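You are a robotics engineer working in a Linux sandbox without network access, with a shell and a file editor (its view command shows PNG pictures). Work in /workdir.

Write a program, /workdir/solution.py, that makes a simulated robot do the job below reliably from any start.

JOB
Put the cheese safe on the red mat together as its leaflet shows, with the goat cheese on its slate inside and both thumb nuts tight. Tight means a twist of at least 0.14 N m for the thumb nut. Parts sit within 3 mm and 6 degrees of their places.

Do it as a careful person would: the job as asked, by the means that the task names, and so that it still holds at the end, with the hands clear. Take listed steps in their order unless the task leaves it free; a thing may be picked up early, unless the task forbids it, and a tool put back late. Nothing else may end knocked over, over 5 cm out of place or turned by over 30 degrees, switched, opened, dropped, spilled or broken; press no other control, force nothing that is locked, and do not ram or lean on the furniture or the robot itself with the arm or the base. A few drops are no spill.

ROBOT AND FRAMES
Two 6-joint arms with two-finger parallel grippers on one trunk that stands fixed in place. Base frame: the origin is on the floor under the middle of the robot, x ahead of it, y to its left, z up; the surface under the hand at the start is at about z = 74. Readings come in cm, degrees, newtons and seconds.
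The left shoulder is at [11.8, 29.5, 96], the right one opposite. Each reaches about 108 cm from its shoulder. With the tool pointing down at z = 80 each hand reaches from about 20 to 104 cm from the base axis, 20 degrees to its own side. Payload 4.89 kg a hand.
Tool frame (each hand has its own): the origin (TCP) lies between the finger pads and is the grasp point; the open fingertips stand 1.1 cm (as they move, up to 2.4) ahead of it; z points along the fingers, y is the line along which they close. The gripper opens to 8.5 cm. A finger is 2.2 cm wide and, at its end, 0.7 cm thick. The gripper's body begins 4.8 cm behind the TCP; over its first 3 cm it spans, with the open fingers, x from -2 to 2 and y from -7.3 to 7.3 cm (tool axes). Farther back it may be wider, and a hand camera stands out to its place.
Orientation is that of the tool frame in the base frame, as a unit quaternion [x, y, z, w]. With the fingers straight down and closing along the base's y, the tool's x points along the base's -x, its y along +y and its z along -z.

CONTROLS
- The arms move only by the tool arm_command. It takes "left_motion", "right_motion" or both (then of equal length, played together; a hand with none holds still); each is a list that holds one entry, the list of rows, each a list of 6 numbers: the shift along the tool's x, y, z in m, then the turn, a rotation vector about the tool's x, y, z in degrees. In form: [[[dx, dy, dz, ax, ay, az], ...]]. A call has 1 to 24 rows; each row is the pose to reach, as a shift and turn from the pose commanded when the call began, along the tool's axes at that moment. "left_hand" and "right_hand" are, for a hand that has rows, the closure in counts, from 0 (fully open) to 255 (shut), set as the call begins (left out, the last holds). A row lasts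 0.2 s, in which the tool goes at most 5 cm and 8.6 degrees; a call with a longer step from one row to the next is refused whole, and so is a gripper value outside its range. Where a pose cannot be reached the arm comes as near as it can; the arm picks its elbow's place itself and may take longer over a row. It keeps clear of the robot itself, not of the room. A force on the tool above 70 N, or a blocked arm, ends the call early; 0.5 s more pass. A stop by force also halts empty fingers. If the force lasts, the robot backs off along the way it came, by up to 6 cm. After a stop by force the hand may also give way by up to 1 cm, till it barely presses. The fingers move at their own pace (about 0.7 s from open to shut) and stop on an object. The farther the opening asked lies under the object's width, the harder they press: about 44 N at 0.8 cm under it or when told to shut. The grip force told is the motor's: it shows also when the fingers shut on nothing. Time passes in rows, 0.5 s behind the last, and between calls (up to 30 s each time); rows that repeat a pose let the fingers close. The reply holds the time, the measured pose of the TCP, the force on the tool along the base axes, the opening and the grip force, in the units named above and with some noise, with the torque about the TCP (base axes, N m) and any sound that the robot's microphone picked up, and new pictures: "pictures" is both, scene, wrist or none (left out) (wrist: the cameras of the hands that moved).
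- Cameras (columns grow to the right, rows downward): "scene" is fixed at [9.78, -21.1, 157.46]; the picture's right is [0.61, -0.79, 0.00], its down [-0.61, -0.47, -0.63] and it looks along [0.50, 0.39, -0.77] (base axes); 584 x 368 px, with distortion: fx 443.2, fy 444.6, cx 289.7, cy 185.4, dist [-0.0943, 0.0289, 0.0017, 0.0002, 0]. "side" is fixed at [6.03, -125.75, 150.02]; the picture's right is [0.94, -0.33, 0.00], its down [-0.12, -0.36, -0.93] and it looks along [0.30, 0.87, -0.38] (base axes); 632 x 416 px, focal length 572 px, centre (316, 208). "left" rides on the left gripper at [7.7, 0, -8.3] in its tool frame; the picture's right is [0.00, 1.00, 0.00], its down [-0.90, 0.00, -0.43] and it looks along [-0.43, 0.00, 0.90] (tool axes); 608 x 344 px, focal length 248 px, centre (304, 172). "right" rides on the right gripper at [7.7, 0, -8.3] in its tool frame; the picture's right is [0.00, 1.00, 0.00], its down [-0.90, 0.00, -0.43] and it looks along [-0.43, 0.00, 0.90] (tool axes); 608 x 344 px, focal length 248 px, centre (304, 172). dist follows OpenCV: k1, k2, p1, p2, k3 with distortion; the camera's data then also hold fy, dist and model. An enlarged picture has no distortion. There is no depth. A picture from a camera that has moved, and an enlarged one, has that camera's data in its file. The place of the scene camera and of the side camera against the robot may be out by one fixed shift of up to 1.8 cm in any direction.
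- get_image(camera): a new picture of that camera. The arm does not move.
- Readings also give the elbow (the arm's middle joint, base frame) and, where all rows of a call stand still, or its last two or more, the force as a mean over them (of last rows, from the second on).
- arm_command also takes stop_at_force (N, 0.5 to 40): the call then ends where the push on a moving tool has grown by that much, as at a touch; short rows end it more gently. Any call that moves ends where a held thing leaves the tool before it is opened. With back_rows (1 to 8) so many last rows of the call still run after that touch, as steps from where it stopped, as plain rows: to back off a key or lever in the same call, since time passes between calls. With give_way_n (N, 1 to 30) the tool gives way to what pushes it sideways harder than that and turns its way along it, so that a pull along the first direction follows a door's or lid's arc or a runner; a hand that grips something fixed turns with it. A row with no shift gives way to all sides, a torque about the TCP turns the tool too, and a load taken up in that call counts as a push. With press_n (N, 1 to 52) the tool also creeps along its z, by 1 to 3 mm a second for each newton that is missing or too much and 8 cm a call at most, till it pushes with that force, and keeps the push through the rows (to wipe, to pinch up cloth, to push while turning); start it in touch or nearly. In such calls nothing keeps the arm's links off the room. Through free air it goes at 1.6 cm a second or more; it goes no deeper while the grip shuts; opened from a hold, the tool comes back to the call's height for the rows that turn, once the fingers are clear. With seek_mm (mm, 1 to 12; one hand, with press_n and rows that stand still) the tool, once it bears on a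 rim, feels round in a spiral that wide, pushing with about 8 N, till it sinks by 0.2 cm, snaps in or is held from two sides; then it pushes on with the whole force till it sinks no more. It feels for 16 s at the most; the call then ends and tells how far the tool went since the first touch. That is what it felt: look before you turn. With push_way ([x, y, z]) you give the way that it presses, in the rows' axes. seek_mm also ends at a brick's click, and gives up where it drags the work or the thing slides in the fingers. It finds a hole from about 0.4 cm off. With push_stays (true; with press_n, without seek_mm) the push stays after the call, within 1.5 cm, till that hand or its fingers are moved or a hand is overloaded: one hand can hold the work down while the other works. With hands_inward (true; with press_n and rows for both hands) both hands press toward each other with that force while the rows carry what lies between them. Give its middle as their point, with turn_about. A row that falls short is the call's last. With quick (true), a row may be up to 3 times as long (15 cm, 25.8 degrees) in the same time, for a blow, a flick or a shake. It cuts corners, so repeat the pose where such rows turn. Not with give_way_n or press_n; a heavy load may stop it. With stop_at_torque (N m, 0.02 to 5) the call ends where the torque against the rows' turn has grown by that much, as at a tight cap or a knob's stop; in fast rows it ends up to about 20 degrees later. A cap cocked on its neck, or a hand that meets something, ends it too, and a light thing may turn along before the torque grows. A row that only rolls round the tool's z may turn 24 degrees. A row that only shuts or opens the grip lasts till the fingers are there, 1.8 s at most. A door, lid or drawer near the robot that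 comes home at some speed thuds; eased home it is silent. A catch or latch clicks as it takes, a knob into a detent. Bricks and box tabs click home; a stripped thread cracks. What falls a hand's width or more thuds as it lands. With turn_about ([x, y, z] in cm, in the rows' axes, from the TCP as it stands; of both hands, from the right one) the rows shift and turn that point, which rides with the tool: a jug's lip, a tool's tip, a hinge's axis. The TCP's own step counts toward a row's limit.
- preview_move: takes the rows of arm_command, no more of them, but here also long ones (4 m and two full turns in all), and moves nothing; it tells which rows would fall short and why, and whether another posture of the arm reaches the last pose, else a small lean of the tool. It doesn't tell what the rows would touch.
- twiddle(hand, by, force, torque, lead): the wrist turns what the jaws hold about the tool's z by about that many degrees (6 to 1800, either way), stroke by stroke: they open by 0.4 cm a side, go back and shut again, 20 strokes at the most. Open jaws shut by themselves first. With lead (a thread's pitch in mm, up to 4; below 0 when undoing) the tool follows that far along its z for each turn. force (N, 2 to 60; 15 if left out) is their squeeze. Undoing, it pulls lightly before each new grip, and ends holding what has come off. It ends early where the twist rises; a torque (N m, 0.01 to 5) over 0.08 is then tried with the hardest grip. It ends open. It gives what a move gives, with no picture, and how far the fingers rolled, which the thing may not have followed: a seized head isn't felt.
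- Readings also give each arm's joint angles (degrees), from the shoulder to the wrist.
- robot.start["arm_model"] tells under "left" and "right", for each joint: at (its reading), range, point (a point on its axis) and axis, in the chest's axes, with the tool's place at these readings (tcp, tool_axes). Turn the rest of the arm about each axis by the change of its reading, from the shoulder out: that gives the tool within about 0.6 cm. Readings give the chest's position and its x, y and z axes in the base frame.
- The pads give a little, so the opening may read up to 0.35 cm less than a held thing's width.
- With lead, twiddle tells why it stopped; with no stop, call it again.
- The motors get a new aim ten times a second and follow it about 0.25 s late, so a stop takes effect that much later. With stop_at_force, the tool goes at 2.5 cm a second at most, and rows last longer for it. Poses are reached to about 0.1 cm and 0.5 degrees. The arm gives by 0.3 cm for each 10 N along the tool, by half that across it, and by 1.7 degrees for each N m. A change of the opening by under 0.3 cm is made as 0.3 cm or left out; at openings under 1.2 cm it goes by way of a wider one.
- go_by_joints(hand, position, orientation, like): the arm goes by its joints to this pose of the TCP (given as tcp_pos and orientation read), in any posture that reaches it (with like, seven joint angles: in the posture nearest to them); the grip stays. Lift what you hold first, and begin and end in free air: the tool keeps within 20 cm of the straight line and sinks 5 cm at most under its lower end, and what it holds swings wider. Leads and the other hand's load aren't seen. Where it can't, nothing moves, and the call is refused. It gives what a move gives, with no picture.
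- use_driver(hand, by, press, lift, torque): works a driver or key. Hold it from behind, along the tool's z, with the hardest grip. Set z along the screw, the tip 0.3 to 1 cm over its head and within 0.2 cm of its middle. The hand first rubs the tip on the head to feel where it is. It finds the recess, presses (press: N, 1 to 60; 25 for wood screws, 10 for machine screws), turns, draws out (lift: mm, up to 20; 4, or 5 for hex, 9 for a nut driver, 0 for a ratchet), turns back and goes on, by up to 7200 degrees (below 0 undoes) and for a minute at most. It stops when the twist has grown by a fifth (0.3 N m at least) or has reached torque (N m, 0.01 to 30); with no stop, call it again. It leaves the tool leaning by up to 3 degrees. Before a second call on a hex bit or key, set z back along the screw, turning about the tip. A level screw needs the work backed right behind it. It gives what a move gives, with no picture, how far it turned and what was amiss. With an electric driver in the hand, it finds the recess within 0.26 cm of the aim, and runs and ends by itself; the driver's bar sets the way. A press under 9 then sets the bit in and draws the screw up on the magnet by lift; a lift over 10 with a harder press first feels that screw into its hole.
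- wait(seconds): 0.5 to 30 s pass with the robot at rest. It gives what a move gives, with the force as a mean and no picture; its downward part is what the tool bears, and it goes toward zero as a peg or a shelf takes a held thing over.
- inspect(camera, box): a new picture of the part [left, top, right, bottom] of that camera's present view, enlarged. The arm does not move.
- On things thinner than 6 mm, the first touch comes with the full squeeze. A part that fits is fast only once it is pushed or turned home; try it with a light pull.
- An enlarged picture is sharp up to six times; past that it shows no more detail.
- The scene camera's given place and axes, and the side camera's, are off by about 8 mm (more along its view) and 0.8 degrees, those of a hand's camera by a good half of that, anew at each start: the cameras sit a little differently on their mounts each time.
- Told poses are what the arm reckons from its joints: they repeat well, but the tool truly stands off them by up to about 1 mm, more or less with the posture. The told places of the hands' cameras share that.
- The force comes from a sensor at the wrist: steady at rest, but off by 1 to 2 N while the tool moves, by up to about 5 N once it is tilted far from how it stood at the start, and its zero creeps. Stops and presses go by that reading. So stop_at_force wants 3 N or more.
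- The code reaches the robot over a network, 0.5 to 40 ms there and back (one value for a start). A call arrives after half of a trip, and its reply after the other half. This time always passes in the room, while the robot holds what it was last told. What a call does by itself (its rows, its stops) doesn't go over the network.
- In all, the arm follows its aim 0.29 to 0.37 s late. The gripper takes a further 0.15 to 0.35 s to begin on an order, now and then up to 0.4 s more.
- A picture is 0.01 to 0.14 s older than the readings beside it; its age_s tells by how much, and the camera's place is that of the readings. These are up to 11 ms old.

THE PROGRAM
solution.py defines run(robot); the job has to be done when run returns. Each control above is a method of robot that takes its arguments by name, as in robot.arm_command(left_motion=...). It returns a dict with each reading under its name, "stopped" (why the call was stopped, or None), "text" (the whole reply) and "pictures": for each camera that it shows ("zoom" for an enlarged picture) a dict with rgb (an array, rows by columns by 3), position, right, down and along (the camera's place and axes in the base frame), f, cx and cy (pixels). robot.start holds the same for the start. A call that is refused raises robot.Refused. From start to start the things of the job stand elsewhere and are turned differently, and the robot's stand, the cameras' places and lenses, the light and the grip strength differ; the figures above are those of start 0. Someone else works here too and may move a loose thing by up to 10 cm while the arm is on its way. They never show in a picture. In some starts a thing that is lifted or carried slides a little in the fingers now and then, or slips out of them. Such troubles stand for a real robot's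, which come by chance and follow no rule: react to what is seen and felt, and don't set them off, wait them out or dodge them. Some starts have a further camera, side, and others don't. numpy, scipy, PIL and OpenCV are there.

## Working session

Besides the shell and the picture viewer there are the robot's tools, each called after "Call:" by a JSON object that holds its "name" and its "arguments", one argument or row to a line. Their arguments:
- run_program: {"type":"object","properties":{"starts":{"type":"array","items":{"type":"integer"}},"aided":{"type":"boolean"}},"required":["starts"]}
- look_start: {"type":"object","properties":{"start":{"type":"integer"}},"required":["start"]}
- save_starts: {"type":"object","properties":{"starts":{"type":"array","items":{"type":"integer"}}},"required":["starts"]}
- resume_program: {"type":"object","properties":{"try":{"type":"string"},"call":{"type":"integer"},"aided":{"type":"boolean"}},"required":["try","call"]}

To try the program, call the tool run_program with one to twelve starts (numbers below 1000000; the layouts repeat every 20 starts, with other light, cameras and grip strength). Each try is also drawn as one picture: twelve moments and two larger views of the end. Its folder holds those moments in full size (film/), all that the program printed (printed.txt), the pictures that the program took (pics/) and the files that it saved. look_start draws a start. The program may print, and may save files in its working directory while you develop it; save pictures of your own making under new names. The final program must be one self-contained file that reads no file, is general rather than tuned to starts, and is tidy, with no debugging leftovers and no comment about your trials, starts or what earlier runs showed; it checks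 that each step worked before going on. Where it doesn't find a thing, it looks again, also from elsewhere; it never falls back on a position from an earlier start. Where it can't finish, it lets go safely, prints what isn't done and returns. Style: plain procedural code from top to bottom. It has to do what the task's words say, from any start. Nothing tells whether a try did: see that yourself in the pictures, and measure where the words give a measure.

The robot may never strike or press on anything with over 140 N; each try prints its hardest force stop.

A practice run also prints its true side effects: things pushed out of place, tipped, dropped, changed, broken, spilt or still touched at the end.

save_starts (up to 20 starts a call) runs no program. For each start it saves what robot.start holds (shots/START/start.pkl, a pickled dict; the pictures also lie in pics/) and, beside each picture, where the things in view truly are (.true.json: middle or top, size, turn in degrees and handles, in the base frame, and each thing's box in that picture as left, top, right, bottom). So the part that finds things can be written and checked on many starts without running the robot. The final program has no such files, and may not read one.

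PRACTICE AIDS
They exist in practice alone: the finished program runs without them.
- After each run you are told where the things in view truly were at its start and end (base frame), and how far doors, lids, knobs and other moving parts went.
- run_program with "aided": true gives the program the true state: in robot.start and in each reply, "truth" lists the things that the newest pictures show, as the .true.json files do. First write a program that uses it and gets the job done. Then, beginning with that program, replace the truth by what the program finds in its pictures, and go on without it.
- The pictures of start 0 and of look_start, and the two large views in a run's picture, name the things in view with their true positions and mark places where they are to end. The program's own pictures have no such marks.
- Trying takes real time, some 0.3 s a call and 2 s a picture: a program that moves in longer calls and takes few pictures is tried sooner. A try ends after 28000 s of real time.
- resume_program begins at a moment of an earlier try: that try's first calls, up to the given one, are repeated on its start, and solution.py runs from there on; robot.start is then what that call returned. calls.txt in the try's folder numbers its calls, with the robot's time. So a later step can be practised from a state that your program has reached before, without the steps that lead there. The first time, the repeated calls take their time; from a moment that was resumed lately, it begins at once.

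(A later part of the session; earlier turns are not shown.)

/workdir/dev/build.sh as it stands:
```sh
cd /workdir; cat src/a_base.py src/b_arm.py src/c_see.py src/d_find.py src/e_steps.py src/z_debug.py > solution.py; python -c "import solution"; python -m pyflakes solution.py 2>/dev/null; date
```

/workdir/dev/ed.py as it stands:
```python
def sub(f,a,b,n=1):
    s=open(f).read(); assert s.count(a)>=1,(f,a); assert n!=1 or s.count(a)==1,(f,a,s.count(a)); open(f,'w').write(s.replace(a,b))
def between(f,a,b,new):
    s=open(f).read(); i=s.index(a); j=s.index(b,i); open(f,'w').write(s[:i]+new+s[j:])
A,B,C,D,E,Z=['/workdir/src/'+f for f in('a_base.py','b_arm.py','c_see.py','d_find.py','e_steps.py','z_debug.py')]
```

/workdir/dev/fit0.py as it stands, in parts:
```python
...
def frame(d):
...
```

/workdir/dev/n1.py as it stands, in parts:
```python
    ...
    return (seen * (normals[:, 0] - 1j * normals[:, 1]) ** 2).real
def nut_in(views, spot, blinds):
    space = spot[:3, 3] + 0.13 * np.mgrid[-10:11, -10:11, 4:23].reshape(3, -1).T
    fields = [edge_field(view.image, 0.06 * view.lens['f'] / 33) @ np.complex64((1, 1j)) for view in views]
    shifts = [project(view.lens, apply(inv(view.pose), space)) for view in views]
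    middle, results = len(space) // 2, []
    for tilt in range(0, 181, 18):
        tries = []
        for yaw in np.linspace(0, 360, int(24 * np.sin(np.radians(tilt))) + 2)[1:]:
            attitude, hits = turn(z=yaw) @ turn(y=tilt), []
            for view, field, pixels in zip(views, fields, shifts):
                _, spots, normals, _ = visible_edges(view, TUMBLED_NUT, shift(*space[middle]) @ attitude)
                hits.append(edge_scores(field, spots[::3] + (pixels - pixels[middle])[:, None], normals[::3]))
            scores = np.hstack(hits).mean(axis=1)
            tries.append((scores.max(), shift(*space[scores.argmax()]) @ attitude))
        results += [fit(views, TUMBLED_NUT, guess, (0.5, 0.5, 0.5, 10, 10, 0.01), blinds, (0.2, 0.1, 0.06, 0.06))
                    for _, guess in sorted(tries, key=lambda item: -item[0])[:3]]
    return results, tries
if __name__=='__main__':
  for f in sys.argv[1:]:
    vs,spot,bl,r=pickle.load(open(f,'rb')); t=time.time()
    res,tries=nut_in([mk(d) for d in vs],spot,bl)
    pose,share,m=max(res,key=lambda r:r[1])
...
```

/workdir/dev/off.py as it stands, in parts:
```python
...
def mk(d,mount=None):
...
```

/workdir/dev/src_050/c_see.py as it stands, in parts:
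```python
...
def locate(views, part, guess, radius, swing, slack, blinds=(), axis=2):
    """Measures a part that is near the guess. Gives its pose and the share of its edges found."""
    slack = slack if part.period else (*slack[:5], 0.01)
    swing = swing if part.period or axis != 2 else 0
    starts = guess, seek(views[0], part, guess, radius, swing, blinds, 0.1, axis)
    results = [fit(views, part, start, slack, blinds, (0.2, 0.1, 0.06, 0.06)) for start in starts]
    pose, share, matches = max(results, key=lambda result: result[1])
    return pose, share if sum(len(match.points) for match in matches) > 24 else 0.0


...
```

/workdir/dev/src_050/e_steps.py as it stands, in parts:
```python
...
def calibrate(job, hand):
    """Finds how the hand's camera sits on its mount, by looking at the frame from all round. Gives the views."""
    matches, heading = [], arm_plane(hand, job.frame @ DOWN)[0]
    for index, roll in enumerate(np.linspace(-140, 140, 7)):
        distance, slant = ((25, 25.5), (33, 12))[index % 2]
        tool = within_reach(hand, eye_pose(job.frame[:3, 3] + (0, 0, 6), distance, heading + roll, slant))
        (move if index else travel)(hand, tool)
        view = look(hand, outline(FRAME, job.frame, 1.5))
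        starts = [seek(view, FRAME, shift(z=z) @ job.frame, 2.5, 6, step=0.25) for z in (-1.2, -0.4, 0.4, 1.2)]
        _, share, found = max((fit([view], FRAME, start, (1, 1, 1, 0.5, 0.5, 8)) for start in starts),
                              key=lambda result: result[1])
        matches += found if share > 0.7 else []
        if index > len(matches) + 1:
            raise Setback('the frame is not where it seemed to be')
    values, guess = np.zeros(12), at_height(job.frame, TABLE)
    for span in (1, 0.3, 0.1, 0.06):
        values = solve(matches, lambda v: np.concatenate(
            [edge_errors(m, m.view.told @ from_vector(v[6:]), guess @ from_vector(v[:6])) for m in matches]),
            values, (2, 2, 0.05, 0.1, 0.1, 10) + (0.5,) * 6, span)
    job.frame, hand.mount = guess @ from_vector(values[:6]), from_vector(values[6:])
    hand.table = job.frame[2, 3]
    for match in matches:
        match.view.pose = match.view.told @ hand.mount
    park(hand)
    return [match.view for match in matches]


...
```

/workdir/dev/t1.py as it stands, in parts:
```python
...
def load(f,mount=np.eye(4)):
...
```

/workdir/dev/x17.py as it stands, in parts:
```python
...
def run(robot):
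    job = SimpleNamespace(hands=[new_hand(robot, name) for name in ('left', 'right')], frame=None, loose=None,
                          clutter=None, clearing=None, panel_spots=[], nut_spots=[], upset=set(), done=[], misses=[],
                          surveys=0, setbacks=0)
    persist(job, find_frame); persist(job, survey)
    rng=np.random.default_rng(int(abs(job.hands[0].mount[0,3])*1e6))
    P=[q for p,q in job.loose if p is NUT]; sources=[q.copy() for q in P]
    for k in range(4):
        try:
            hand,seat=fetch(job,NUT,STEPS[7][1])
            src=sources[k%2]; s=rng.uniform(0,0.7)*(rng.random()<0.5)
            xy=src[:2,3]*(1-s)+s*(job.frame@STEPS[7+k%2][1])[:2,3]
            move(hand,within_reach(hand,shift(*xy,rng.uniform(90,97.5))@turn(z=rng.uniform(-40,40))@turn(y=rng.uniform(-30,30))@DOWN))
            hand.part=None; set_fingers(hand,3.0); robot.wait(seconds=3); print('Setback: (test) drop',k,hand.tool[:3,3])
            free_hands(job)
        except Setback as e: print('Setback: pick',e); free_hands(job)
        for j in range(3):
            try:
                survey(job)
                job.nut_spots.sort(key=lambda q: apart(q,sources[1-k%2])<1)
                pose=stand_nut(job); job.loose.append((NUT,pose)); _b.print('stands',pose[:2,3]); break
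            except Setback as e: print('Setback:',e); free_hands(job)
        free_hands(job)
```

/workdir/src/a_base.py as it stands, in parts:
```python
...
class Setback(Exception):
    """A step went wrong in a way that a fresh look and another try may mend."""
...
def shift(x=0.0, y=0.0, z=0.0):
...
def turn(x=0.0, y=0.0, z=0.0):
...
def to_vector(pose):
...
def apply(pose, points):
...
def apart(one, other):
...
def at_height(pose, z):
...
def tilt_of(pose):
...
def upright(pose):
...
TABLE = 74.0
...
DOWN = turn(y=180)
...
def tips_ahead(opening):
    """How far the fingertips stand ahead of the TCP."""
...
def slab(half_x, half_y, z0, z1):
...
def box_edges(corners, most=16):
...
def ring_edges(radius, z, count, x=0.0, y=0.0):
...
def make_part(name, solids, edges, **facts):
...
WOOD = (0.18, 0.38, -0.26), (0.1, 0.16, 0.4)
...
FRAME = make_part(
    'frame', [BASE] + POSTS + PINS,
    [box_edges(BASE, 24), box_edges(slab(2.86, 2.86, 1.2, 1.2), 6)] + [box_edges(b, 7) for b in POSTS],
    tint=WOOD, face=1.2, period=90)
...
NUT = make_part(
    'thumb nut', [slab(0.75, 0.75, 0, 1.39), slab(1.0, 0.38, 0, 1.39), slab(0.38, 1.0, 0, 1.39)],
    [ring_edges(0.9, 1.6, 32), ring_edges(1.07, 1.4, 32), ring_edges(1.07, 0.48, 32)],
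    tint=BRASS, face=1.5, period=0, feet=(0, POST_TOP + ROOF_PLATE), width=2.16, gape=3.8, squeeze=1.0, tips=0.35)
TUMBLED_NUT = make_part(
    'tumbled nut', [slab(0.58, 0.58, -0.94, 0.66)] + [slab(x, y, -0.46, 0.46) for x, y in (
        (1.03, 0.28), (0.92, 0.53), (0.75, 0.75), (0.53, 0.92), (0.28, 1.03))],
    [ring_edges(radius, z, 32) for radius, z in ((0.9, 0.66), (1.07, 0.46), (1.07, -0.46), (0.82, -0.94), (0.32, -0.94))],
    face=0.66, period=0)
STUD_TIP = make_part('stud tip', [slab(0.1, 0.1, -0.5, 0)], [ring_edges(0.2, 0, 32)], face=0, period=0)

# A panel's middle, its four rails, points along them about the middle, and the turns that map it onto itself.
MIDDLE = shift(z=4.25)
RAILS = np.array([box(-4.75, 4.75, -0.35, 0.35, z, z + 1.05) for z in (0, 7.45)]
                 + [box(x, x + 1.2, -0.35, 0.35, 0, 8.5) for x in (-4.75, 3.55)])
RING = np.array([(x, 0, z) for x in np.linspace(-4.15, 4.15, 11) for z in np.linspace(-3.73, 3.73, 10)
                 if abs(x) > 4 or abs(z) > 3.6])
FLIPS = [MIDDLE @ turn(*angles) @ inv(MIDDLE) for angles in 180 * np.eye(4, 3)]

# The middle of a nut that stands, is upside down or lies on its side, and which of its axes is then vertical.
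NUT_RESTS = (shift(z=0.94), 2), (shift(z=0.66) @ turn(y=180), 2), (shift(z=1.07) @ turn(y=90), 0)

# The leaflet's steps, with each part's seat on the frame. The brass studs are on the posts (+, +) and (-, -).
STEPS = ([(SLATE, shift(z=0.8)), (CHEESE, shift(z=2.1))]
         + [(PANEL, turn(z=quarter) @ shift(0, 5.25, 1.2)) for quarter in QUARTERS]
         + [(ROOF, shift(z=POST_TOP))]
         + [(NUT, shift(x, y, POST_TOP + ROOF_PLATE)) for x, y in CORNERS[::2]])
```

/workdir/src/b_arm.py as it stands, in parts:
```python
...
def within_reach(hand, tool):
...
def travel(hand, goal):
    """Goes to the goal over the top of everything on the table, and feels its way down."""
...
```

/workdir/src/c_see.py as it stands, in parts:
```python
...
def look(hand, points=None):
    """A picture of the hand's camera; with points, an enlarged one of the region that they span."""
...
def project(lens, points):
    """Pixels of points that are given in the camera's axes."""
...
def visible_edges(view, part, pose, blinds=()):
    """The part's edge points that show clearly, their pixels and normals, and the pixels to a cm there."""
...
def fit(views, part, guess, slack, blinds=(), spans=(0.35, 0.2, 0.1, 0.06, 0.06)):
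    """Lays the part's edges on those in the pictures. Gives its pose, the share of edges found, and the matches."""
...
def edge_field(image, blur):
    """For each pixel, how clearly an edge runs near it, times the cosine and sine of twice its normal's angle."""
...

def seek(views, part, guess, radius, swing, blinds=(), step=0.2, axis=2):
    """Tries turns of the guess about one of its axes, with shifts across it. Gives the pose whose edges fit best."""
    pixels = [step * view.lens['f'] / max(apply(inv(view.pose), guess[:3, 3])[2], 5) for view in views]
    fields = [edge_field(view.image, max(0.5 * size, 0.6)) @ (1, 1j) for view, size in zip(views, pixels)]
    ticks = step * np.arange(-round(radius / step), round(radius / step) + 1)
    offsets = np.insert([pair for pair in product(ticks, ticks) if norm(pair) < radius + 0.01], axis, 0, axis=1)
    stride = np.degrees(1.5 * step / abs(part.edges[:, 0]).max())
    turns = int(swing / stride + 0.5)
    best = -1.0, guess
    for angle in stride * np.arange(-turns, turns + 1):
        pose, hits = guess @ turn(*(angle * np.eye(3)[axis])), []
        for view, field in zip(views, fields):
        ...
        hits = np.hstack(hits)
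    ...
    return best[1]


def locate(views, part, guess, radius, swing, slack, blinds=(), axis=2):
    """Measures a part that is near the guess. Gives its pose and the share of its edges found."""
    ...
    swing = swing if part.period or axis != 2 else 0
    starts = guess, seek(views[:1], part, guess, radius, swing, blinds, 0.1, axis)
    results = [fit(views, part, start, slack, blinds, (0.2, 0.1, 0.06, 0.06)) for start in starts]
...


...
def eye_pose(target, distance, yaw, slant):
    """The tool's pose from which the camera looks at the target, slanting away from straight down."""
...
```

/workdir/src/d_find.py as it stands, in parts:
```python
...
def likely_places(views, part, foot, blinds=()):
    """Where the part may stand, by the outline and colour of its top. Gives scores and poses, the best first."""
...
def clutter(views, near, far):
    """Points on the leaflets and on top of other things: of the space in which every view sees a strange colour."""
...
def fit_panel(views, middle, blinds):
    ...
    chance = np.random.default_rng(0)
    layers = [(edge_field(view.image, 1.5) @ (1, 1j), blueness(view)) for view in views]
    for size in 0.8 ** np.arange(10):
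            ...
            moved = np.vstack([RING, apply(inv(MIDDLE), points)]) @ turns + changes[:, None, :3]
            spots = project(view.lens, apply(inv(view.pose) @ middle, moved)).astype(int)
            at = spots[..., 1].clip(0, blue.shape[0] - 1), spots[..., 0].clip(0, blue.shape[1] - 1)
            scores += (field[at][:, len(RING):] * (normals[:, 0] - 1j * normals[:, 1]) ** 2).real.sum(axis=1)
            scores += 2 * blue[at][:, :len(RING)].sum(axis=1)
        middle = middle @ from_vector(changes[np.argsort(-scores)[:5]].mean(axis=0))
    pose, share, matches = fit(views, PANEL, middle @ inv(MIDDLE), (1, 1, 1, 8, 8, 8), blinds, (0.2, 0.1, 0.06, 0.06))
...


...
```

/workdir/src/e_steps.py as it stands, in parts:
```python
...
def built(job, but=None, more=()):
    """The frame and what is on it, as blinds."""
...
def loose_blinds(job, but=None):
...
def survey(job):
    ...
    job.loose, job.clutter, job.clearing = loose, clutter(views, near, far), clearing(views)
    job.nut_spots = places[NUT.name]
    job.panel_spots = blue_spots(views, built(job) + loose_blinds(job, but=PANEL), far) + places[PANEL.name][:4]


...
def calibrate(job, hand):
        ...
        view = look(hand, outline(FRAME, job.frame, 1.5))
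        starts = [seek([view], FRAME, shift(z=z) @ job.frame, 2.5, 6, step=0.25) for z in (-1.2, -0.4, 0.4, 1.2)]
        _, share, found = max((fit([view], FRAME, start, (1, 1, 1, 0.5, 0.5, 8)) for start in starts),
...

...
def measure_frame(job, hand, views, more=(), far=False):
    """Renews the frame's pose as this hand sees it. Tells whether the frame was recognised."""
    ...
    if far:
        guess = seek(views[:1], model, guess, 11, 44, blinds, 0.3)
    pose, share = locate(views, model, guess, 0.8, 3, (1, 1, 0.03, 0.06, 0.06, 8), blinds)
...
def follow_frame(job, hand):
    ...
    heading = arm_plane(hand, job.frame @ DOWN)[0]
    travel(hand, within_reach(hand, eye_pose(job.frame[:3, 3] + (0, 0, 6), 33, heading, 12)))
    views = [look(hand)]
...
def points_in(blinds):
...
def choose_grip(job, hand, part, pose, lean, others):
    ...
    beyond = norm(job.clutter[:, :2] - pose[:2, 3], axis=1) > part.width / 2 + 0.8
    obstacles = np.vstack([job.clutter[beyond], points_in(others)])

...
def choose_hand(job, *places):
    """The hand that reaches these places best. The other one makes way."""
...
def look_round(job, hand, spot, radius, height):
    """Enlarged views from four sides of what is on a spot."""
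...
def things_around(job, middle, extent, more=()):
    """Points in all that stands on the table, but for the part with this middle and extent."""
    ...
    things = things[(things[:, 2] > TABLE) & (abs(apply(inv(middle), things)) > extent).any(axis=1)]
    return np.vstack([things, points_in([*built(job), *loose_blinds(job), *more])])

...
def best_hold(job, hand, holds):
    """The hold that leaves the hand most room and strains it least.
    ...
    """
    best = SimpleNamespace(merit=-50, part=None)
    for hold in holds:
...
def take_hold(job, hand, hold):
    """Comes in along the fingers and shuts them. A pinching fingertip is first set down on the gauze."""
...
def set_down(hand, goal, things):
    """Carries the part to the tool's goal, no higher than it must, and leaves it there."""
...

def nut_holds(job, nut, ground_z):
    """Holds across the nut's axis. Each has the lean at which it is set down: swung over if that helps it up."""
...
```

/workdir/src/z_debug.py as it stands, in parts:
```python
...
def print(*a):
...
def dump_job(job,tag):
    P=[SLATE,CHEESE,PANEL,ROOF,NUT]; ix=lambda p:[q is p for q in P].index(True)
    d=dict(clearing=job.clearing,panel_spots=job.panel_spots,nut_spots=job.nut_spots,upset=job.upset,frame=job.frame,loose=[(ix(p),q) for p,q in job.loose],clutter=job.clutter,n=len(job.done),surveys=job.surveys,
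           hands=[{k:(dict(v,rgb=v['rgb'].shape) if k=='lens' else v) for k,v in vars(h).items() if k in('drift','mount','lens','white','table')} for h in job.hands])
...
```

```bash
cd /workdir; cat > dev/h1.py <<'E'
exec(open('/workdir/dev/off.py').read())
HOLDER = make_part('holder', [slab(5.4, 7.6, 0, 1.7)], [box_edges(slab(5.4, 7.6, 0, 1.7), 24)], tint=WOOD, face=1.7, period=180)
for d in sorted(glob.glob('/workdir/runs/0[35][0679]_start*'))+sorted(glob.glob('/workdir/runs/058*')):
    fs=sorted(glob.glob(d+'/survey*.pkl'),key=lambda f:int(f.split('survey')[-1][:-4]))
    for f in fs[1:2]+fs[2:][-1:]:
        try: vs,frame,n=pickle.load(open(f,'rb'))
        except Exception as e: continue
        vs=[mk(v) for v in vs]
        bl=[(frame@seat,p.solids) for p,seat in [(FRAME,np.eye(4))]+STEPS[:n]]
        r=likely_places(vs,HOLDER,TABLE,bl)
        print(f[14:],n,to_vector(frame)[:2].round(0),[(round(float(s),2),to_vector(p)[[0,1,5]].round(1).tolist()) for s,p in r[:3]],flush=True)
E
python dev/h1.py
```

```text
036_start40/survey2.pkl 0 [59.  5.] [(0.17, [60.2, 3.5, 174.2]), (0.17, [48.8, 21.5, 90.9]), (0.17, [58.0, 4.8, 172.3])]
036_start40/survey3.pkl 8 [59.  5.] [(0.41, [48.8, 21.5, 89.0]), (0.14, [53.8, 21.5, 87.1]), (0.08, [58.0, 21.5, 89.0])]
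036_start41/survey2.pkl 0 [62. -2.] [(0.17, [63.2, -1.8, 3.8]), (0.17, [60.0, 14.5, 77.6]), (0.17, [61.2, -2.5, 179.8])]
036_start42/survey2.pkl 0 [61.  6.] [(0.19, [62.0, 5.2, 179.8]), (0.19, [60.0, 5.2, 179.8]), (0.17, [61.0, 23.0, 104.1])]
036_start43/survey2.pkl 0 [70. -5.] [(0.19, [66.0, 12.5, 87.1]), (0.19, [71.2, -3.2, 81.4]), (0.18, [71.0, -6.0, 79.5])]
036_start43/survey10.pkl 5 [70. -4.] [(0.4, [65.0, 12.5, 89.0]), (0.14, [71.0, 12.2, 89.0]), (0.12, [60.0, 12.8, 87.1])]
036_start44/survey2.pkl 0 [60. -0.] [(0.2, [61.5, -0.2, 168.5]), (0.17, [59.0, 0.5, 160.9]), (0.17, [59.0, -1.5, 79.5])]
036_start45/survey2.pkl 0 [56.  5.] [(0.17, [56.8, 4.2, 174.2]), (0.17, [55.5, 22.5, 79.5]), (0.15, [54.5, 4.2, 172.3])]
036_start50/survey2.pkl 0 [ 67. -11.] [(0.18, [67.2, -11.8, 90.9]), (0.16, [48.2, 5.2, 73.8]), (0.13, [46.2, 5.8, 73.8])]
036_start50/survey3.pkl 1 [ 67. -11.] [(0.15, [67.2, -9.8, 94.7]), (0.13, [48.2, 5.2, 71.9]), (0.05, [52.2, 4.0, 71.9])]
036_start51/survey2.pkl 0 [72.  3.] [(0.17, [79.2, 23.2, 98.4]), (0.16, [71.2, 3.5, 170.4]), (0.15, [73.0, 3.2, 170.4])]
036_start54/survey2.pkl 0 [59. -7.] [(0.19, [60.2, -7.8, 0.0]), (0.19, [63.0, 7.5, 90.9]), (0.18, [58.0, -6.2, 0.0])]
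036_start54/survey3.pkl 6 [59. -7.] [(0.48, [63.2, 7.5, 90.9]), (0.1, [53.0, 7.2, 92.8]), (0.04, [60.0, -5.8, 90.9])]
036_start55/survey2.pkl 0 [56.  5.] [(0.2, [57.8, 4.5, 172.3]), (0.19, [55.2, 4.8, 172.3]), (0.15, [49.2, 22.5, 100.3])]
036_start55/survey3.pkl 8 [55.  4.] [(0.37, [50.8, 22.8, 100.3]), (0.13, [46.0, 21.8, 100.3]), (0.09, [60.0, 23.0, 87.1])]
039_start56/survey2.pkl 0 [84.  1.] [(0.19, [83.8, -0.5, 85.2]), (0.18, [61.2, 10.8, 94.7]), (0.17, [84.0, 2.5, 87.1])]
039_start56/survey10.pkl 5 [84.  1.] [(0.49, [61.2, 11.0, 94.7]), (0.16, [56.2, 10.5, 94.7]), (0.16, [66.0, 11.2, 94.7])]
039_start57/survey2.pkl 0 [64.  6.] [(0.18, [65.5, 6.5, 9.5]), (0.18, [63.8, 4.0, 100.3]), (0.17, [63.2, 6.2, 9.5])]
039_start57/survey4.pkl 8 [64.  6.] [(0.53, [56.8, 21.2, 90.9]), (0.19, [61.5, 21.5, 90.9]), (0.11, [65.8, 21.8, 90.9])]
039_start58/survey2.pkl 0 [67.  4.] [(0.26, [66.0, 5.2, 179.8]), (0.24, [68.0, 5.2, 178.0]), (0.19, [65.5, 18.5, 89.0])]
039_start58/survey3.pkl 2 [67.  4.] [(0.2, [65.5, 18.5, 89.0]), (0.18, [66.0, 5.2, 0.0]), (0.17, [66.0, 3.5, 179.8])]
039_start59/survey2.pkl 0 [71.  8.] [(0.17, [74.8, 25.8, 90.9]), (0.13, [70.0, 7.0, 68.2]), (0.13, [72.0, 8.0, 151.4])]
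050_start100/survey2.pkl 0 [59.  5.] [(0.18, [60.2, 3.8, 174.2]), (0.18, [58.0, 3.0, 83.3]), (0.16, [48.8, 21.5, 89.0])]
050_start100/survey3.pkl 2 [59.  5.] [(0.14, [59.8, 4.5, 166.6]), (0.14, [57.8, 4.0, 174.2]), (0.11, [48.5, 21.5, 90.9])]
050_start101/survey2.pkl 0 [62. -2.] [(0.2, [63.2, -1.8, 3.8]), (0.19, [60.2, 14.8, 75.7]), (0.11, [67.2, -3.2, 87.1])]
050_start101/survey5.pkl 5 [62. -2.] [(0.45, [60.2, 14.8, 75.7]), (0.2, [62.8, 12.0, 168.5]), (0.18, [65.2, 13.5, 75.7])]
050_start102/survey2.pkl 0 [61.  6.] [(0.17, [62.0, 5.2, 0.0]), (0.17, [61.0, 23.2, 104.1]), (0.16, [60.0, 5.2, 179.8])]
050_start102/survey4.pkl 8 [61.  6.] [(0.49, [61.0, 23.2, 104.1]), (0.17, [66.0, 24.2, 102.2]), (0.16, [56.2, 22.0, 104.1])]
050_start103/survey2.pkl 0 [70. -4.] [(0.19, [66.0, 12.8, 85.2]), (0.19, [71.2, -3.5, 77.6]), (0.17, [70.8, -6.0, 79.5])]
050_start103/survey7.pkl 4 [70. -4.] [(0.22, [66.0, 12.8, 85.2]), (0.14, [70.8, 12.2, 85.2]), (0.13, [62.5, 11.2, 178.0])]
050_start104/survey2.pkl 0 [60. -0.] [(0.21, [61.5, 0.0, 168.5]), (0.18, [58.8, -0.2, 166.6]), (0.15, [50.8, 15.5, 87.1])]
050_start104/survey11.pkl 8 [60. -0.] [(0.48, [50.8, 15.5, 87.1]), (0.17, [55.8, 15.2, 89.0]), (0.09, [41.5, 16.0, 87.1])]
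050_start105/survey2.pkl 0 [56.  5.] [(0.19, [57.0, 5.0, 174.2]), (0.18, [55.5, 22.8, 79.5]), (0.17, [54.8, 6.0, 174.2])]
050_start105/survey10.pkl 8 [56.  5.] [(0.44, [55.5, 22.8, 79.5]), (0.15, [58.5, 20.0, 172.3]), (0.13, [60.5, 21.8, 79.5])]
058_start106/survey2.pkl 0 [52. -6.] [(0.21, [61.2, 13.0, 90.9]), (0.19, [52.8, -5.8, 9.5]), (0.18, [51.8, -7.8, 98.4])]
058_start106/survey8.pkl 0 [52. -6.] [(0.21, [50.8, -5.5, 100.3]), (0.19, [51.2, -7.5, 98.4]), (0.19, [53.0, -7.0, 9.5])]
058_start107/survey2.pkl 0 [60. -2.] [(0.18, [58.2, -3.0, 73.8]), (0.17, [59.0, -0.8, 77.6]), (0.14, [54.5, 17.8, 106.0])]
058_start107/survey9.pkl 0 [60. -2.] [(0.18, [58.2, -3.0, 75.7]), (0.17, [59.0, -0.5, 73.8]), (0.15, [54.8, 18.0, 106.0])]
058_start108/survey2.pkl 0 [63. -4.] [(0.2, [64.5, -3.8, 5.7]), (0.19, [61.8, -4.8, 0.0]), (0.16, [54.8, 12.0, 96.5])]
058_start108/survey12.pkl 0 [63. -5.] [(0.24, [50.0, -9.2, 45.4]), (0.24, [51.8, -7.2, 53.0]), (0.18, [54.8, 11.8, 96.5])]
058_start109/survey2.pkl 0 [57.  3.] [(0.19, [63.0, 21.5, 94.7]), (0.18, [58.2, 3.0, 170.4]), (0.18, [55.5, 3.0, 166.6])]
058_start109/survey8.pkl 0 [57.  3.] [(0.18, [58.2, 3.0, 170.4]), (0.17, [56.0, 4.0, 170.4]), (0.17, [63.2, 21.5, 94.7])]
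```

```bash
cd /workdir; python - <<'E'
exec(open('dev/ed.py').read())
sub(A,'''    face=0.66, period=0)
''','''    face=0.66, period=0, width=1.6, gape=3.0, squeeze=1.0)
HOLDER = make_part(
    'panel holder', [slab(5.4, 7.6, 0, 1.7)], [box_edges(slab(5.4, 7.6, 0, 1.7), 24)], tint=WOOD, face=1.7, period=180)
''')
between(A,'# The middle of a nut that stands','# The leaflet','')
sub(A,'''TUMBLED_NUT = make_part(
    'tumbled nut', [slab(0.58, 0.58, -0.94, 0.66)] + [slab(x, y, -0.46, 0.46) for x, y in (
        (1.03, 0.28), (0.92, 0.53), (0.75, 0.75), (0.53, 0.92), (0.28, 1.03))],
    [ring_edges(radius, z, 32) for radius, z in ((0.9, 0.66), (1.07, 0.46), (1.07, -0.46), (0.82, -0.94), (0.32, -0.94))],
    face=0.66, period=0, width=1.6, gape=3.0, squeeze=1.0)
''','')
sub(A,'''STUD_TIP = make_part('stud tip', [slab(0.1, 0.1, -0.5, 0)], [ring_edges(0.2, 0, 32)], face=0, period=0)
''','''STUD_TIP = make_part('stud tip', [slab(0.1, 0.1, -0.5, 0)], [ring_edges(0.2, 0, 32)], face=0, period=0)

# A nut as it shows from any side, with its origin in the middle of the knurl. Its width is that from end to end.
KNURL = shift(z=0.94)
TUMBLED_NUT = make_part(
    'thumb nut', [slab(0.58, 0.58, -0.94, 0.66)] + [slab(x, y, -0.46, 0.46) for x, y in (
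        (1.03, 0.28), (0.92, 0.53), (0.75, 0.75), (0.53, 0.92), (0.28, 1.03))],
    [ring_edges(r, z, 32) for r, z in ((0.9, 0.66), (1.07, 0.46), (1.07, -0.46), (0.82, -0.94), (0.32, -0.94))],
    face=0.66, period=0, width=1.6, gape=3.0, squeeze=1.0)
''')
between(C,'def seek(','def locate(','''def pixels_at(layer, spots):
    spots = spots.astype(int)
    return layer[spots[..., 1].clip(0, layer.shape[0] - 1), spots[..., 0].clip(0, layer.shape[1] - 1)]


def edge_scores(field, spots, normals):
    """How well edges with these normals, at these pixels, agree with the picture's."""
    return (pixels_at(field @ np.complex64((1, 1j)), spots) * (normals[:, 0] - 1j * normals[:, 1]) ** 2).real


def seek(view, part, guess, radius, swing, blinds=(), step=0.2, axis=2):
    """Tries turns of the guess about one of its axes, with shifts across it. Gives the pose whose edges fit best."""
    pixels = step * view.lens['f'] / max(apply(inv(view.pose), guess[:3, 3])[2], 5)
    field = edge_field(view.image, max(0.5 * pixels, 0.6))
    ticks = step * np.arange(-round(radius / step), round(radius / step) + 1)
    offsets = np.insert([pair for pair in product(ticks, ticks) if norm(pair) < radius + 0.01], axis, 0, axis=1)
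    stride = np.degrees(1.5 * step / abs(part.edges[:, 0]).max())
    turns = int(swing / stride + 0.5)
    best = -1.0, guess
    for angle in stride * np.arange(-turns, turns + 1):
        pose = guess @ turn(*(angle * np.eye(3)[axis]))
        points, _, normals, _ = visible_edges(view, part, pose, blinds)
        if len(points) >= 5:
            few = slice(None, None, len(points) // 200 + 1)
            spots = project(view.lens, apply(inv(view.pose) @ pose, points[few] + offsets[:, None]))
            scores = edge_scores(field, spots, normals[few]).mean(axis=1)
            best = max(best, (scores.max(), pose @ shift(*offsets[scores.argmax()])), key=lambda item: item[0])
    return best[1]


''')
sub(C,'''    return (pixels_at(field @ np.complex64((1, 1j)), spots) * (normals[:, 0] - 1j * normals[:, 1]) ** 2).real
''','''    seen, (x, y) = pixels_at(field, spots), normals.T
    return seen[..., 0] * (x * x - y * y) + seen[..., 1] * 2 * x * y
''')
sub(C,'seek(views[:1], part','seek(views[0], part')
sub(E,'seek([view], FRAME','seek(view, FRAME')
sub(E,'seek(views[:1], model, guess, 11,','seek(views[0], model, guess, 12,')
sub(D,'edge_field(view.image, 1.5) @ (1, 1j), blueness','edge_field(view.image, 1.5), blueness')
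between(D,'''            spots = project(view.lens, apply(inv(view.pose) @ middle, moved)).astype(int)''','        middle = middle @ from_vector','''            spots = project(view.lens, apply(inv(view.pose) @ middle, moved))
            scores += edge_scores(field, spots[:, len(RING):], normals).sum(axis=1)
            scores += 2 * pixels_at(blue, spots[:, :len(RING)]).sum(axis=1)
''')
s=open(D).read(); s=s[:s.index('def nut_in(')]+'''def nut_in(views, spot, blinds):
    """The pose of the knurl of a nut that rests near the spot in any way, or None."""
    space = spot[:3, 3] + 0.13 * np.mgrid[-12:13, -12:13, 4:25].reshape(3, -1).T
    layers = [(edge_field(view.image, 0.002 * view.lens['f']), project(view.lens, apply(inv(view.pose), space)))
              for view in views]
    middle, results = len(space) // 2, []
    for tilt in range(0, 181, 18):
        tries = []
        for yaw in np.linspace(0, 360, int(24 * np.sin(np.radians(tilt))) + 2)[1:]:
            attitude, scores = turn(z=yaw) @ turn(y=tilt), []
            for view, (field, pixels) in zip(views, layers):
                _, spots, normals, _ = visible_edges(view, TUMBLED_NUT, shift(*space[middle]) @ attitude)
                scores.append(edge_scores(field, spots[::3] + (pixels - pixels[middle])[:, None], normals[::3]))
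            scores = np.hstack(scores).mean(axis=1)
            tries.append((scores.max(), shift(*space[scores.argmax()]) @ attitude))
        results += [fit(views, TUMBLED_NUT, guess, (0.5, 0.5, 0.5, 10, 10, 0.01), blinds, (0.2, 0.1, 0.06, 0.06))
                    for _, guess in sorted(tries, key=lambda item: -item[0])[:3]]
    pose, share, matches = max(results, key=lambda result: result[1])
    print('  nut', round(share, 2), pose[:3, 3], round(tilt_of(pose)))
    return pose if share > 0.61 and sum(len(match.points) for match in matches) > 60 else None
'''; open(D,'w').write(s)
sub(E,'''    job.nut_spots = places[NUT.name]
''','''    job.holder = [(pose, HOLDER.solids) for _, pose in likely_places(views, HOLDER, TABLE, built(job))
                  if apart(pose, job.frame) > 9][:1]
    job.nut_spots = places[NUT.name]
''')
between(E,'''    travel(hand, within_reach(hand, eye_pose(job.frame[:3, 3] + (0, 0, 6), 33''','\n\n# ---','''    for roll, distance in ((0, 33), (70, 36), (-70, 40)):
        travel(hand, within_reach(hand, eye_pose(job.frame[:3, 3] + (0, 0, 6), distance, heading + roll, 12)))
        views = [look(hand)]
        if measure_frame(job, hand, views) or measure_frame(job, hand, views, far=True):
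            return
''')
sub(E,'np.vstack([job.clutter[beyond], points_in(others)])','np.vstack([job.clutter[beyond], points_in(others + job.holder)])')
sub(E,'points_in([*built(job), *loose_blinds(job), *more])','points_in([*built(job), *loose_blinds(job), *job.holder, *more])')
sub(E,'SimpleNamespace(merit=-50, part=None)','SimpleNamespace(merit=-7, part=None)')
between(E,'def nut_holds','\n\n# ---','''def nut_holds(job, nut):
    """Holds across the nut's knurl or by its ends. Each has the lean at which it is set down, which may help it up."""
    things, holds = things_around(job, nut, (1.8, 1.8, 1.8)), []
    heading, lowest = np.degrees(np.arctan2(nut[1, 2], nut[0, 2])), apply(nut, TUMBLED_NUT.edges[:, 0])[:, 2].min()
    ways = [(NUT, nut @ inv(KNURL), yaw) for yaw in range(0, 360, 15 if abs(nut[2, 2]) > 0.98 else 180)]
    ways += [(TUMBLED_NUT, nut, yaw) for yaw in (90, 270) if abs(nut[2, 2]) < 0.2]
    leans = [(lean, lean, aside) for lean in (0, -25, 25, 50) for aside in (0, -0.6, 0.6)] + [(50, -40, 0), (-40, 50, 0)]
    for (part, pose, yaw), (lean, after, aside) in product(ways, leans):
        tips = shift(*nut[:3, 3]) @ turn(z=heading + yaw) @ turn(y=lean) @ DOWN @ shift(aside, 0, 0.6)
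        tips[2, 3] = max(tips[2, 3], lowest + 0.15 + 1.1 * abs(tips[2, 0]))
        goal = tips @ shift(z=-tips_ahead(part.width))
        merit = 1.2 * (turn(y=after) @ DOWN @ inv(goal) @ nut)[2, 2] - 0.3 * abs(aside) - 0.2 * (part is not NUT)
        holds.append(SimpleNamespace(part=part, goal=goal, grip=inv(pose) @ goal, width=part.width, gape=part.gape,
                                     things=things, after=after, merit=merit))
    return holds


def stand_nut(job):
    """Brings a nut to the clearing and turns it, a quarter at a time, until it stands. Gives its pose."""
    job.loose = [item for item in job.loose if item[0] is not NUT]
    spots, handled = list(job.nut_spots), 0
    while spots and handled < 6:
        spot = spots.pop(0)
        hand = choose_hand(job, spot)
        nut = nut_in(look_round(job, hand, spot, 2.5, 2.5), shift(z=hand.table - TABLE) @ spot, built(job))
        if nut is None or any(apart(nut, job.frame @ seat) < 0.6 for part, seat in STEPS if part is NUT):
            job.misses.append(spot)
            continue
        hold = best_hold(job, hand, nut_holds(job, nut))
        if tilt_of(nut) < 6 and hold.merit > 1.75:
            return shift(z=TABLE - hand.table) @ upright(nut) @ inv(KNURL)
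        take_hold(job, hand, hold)
        attitude = turn(z=90 * hand.side * np.sign(hold.after or 1)) @ turn(y=hold.after) @ DOWN
        middle = at_height(job.clearing, hand.table + 0.95)
        set_down(hand, middle @ attitude @ shift(*-(inv(hold.goal) @ nut)[:3, 3]), hold.things)
        spots, handled = [job.clearing], handled + 1
    raise Setback('no thumb nut could be stood up')
''')
sub(E,'clutter=None, clearing=None, panel_spots=[], nut_spots=[], upset=set(), done=[], misses=[],\n                          surveys=0, setbacks=0)','clutter=None, clearing=None, holder=[], panel_spots=[], nut_spots=[], upset=set(), done=[],\n                          misses=[], surveys=0, setbacks=0)')
sub(Z,"d=dict(clearing","d=dict(holder=job.holder,clearing")
sub('dev/x17.py',"clearing=None,","clearing=None, holder=[],")
E
grep -n "NUT_RESTS" src/*.py; cat dev/xj.sh dev/x_head.py | head -40; sh dev/build.sh
```

```text
# sh dev/xj.sh xN jobfile : experiment with an embedded job dump
cd /workdir; cat src/a_base.py src/b_arm.py src/c_see.py src/d_find.py src/e_steps.py src/z_debug.py dev/x_head.py > solution.py
python - "$2" <<'PY' >> solution.py
import sys,base64,zlib
print("import base64,zlib,pickle\nDUMP=pickle.loads(zlib.decompress(base64.b64decode(%r)))"%base64.b64encode(zlib.compress(open(sys.argv[1],'rb').read())))
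PY
cat dev/$1.py >> solution.py; python -c "import solution"
np.set_printoptions(precision=2,suppress=True,linewidth=200)
def truth(hand,tag=''):
    r=hand.reply; T={}
    for t in hand.robot.get_image(camera=hand.name)['truth']: T.setdefault(t['name'],[]).append(t)
    f=T['cheese safe frame'][0]; c=T.get('goat cheese box',[None])[0]
    n=min(T['thumb nut'],key=lambda t:norm(np.array(t['centre'])-hand.tool[:3,3]))
    print(tag,'| frame',f['centre'][:2],f['yaw'],f['tilt'],'ch',c and np.array(c['centre'][:2])-f['centre'][:2],'nut',n['centre'],n['yaw'],n['tilt'],'tool',hand.tool[:3,3],round(yaw_of(hand.tool@DOWN)),'tz',r[hand.name+'_ft_torque'][2],hand.opening)
    return f,n
def busy(robot):
    n=min(('left','right'),key=lambda n:robot.start[n+'_tcp_pos'][2])
    robot.start.setdefault('pictures',{}).setdefault(n,None)
    return new_hand(robot,n)
def restore(robot,d):
    """d = unpickled job dump (embedded)"""
    P=[SLATE,CHEESE,PANEL,ROOF,NUT]; hands=[]
    robot.start['pictures']={'left':None,'right':None}
    for n,h in zip(('left','right'),d['hands']):
        hand=new_hand(robot,n); vars(hand).update(h); hand.lens=dict(h['lens'],rgb=np.zeros(h['lens']['rgb'],np.uint8)); note(hand,robot.start); hands.append(hand)
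    return SimpleNamespace(hands=hands,frame=d['frame'],loose=[(P[i],q) for i,q in d['loose']],clutter=d['clutter'],done=list(STEPS[:d['n']]),misses=[],clearing=d.get('clearing'),panel_spots=d.get('panel_spots',[]),nut_spots=d.get('nut_spots',[]),upset=d.get('upset') or set(),surveys=d['surveys'],setbacks=0)
def things(hand,name,cam=None):
    return [t for t in hand.robot.get_image(camera=cam or hand.name)['truth'] if name in t['name']]
def scene_zoom(robot,p,tag,half=55):
    c=np.array([9.78,-21.1,157.46]); R=np.array([[.61,-.79,0],[-.61,-.47,-.63],[.5,.39,-.77]]); q=R@(np.array(p)-c); u=443*q[:2]/q[2]*(1-.0943*(q[:2]@q[:2])/q[2]**2)+(290,185)
    u=np.clip(u,(half+1,half*.63+1),(583-half,367-half*.63))
    r=robot.inspect(camera='scene',box=[int(u[0]-half),int(u[1]-half*.63),int(u[0]+half),int(u[1]+half*.63)]); SHOTS.append(r['pictures']['zoom']['rgb']); return r
SHOTS=[]
def state(hand,tag):
    r=scene_zoom(hand.robot,apply(hand.tool,(0,0,2.4)),tag)
    t=min([t for t in things(hand,'gauze')] or [None],key=lambda t:t and norm(np.array(t['centre'])-hand.tool[:3,3]))
    _b.print(tag,_now[0],'open',hand.opening,'F',hand.reply[hand.name+'_gripper_force'],hand.reply[hand.name+'_contact_force'],'in tool',t and (apply(inv(hand.tool),t['centre']),t['tilt']))
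def save_shots():
    while len(SHOTS)%4: SHOTS.append(SHOTS[-1]*0)
    if SHOTS: cv2.imwrite('shots.jpg',np.vstack([np.hstack([cv2.resize(s,(440,277)) for s in SHOTS[i:i+4]]) for i in range(0,len(SHOTS),4)])[:,:,::-1])
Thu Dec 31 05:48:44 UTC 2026
```

```bash
cd /workdir; python - <<'E'
exec(open('dev/ed.py').read())
sub(E,'if tilt_of(nut) < 6 and hold.merit > 1.75:','if tilt_of(nut) < 6 and hold.merit > 1.6 and hold.after == 0:')
sub('dev/x_head.py',"misses=[],clearing","misses=[],holder=d.get('holder',[]),clearing")
E
sh dev/build.sh; cp -r src dev/src_060; cat dev/chk.py
```

```text
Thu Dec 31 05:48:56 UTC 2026
# reads run_program truth lines from a run folder's result if saved; prints key log lines
import sys,glob,re
for d in sorted(glob.glob(f'/workdir/runs/{sys.argv[1]}_*')):
    L=open(d+'/log.txt').read().split('\n')
    print(d[-12:],[l.split(' ',2)[2] for l in L if l.startswith('over stud')],[l for l in L if l.startswith('tip')])
```

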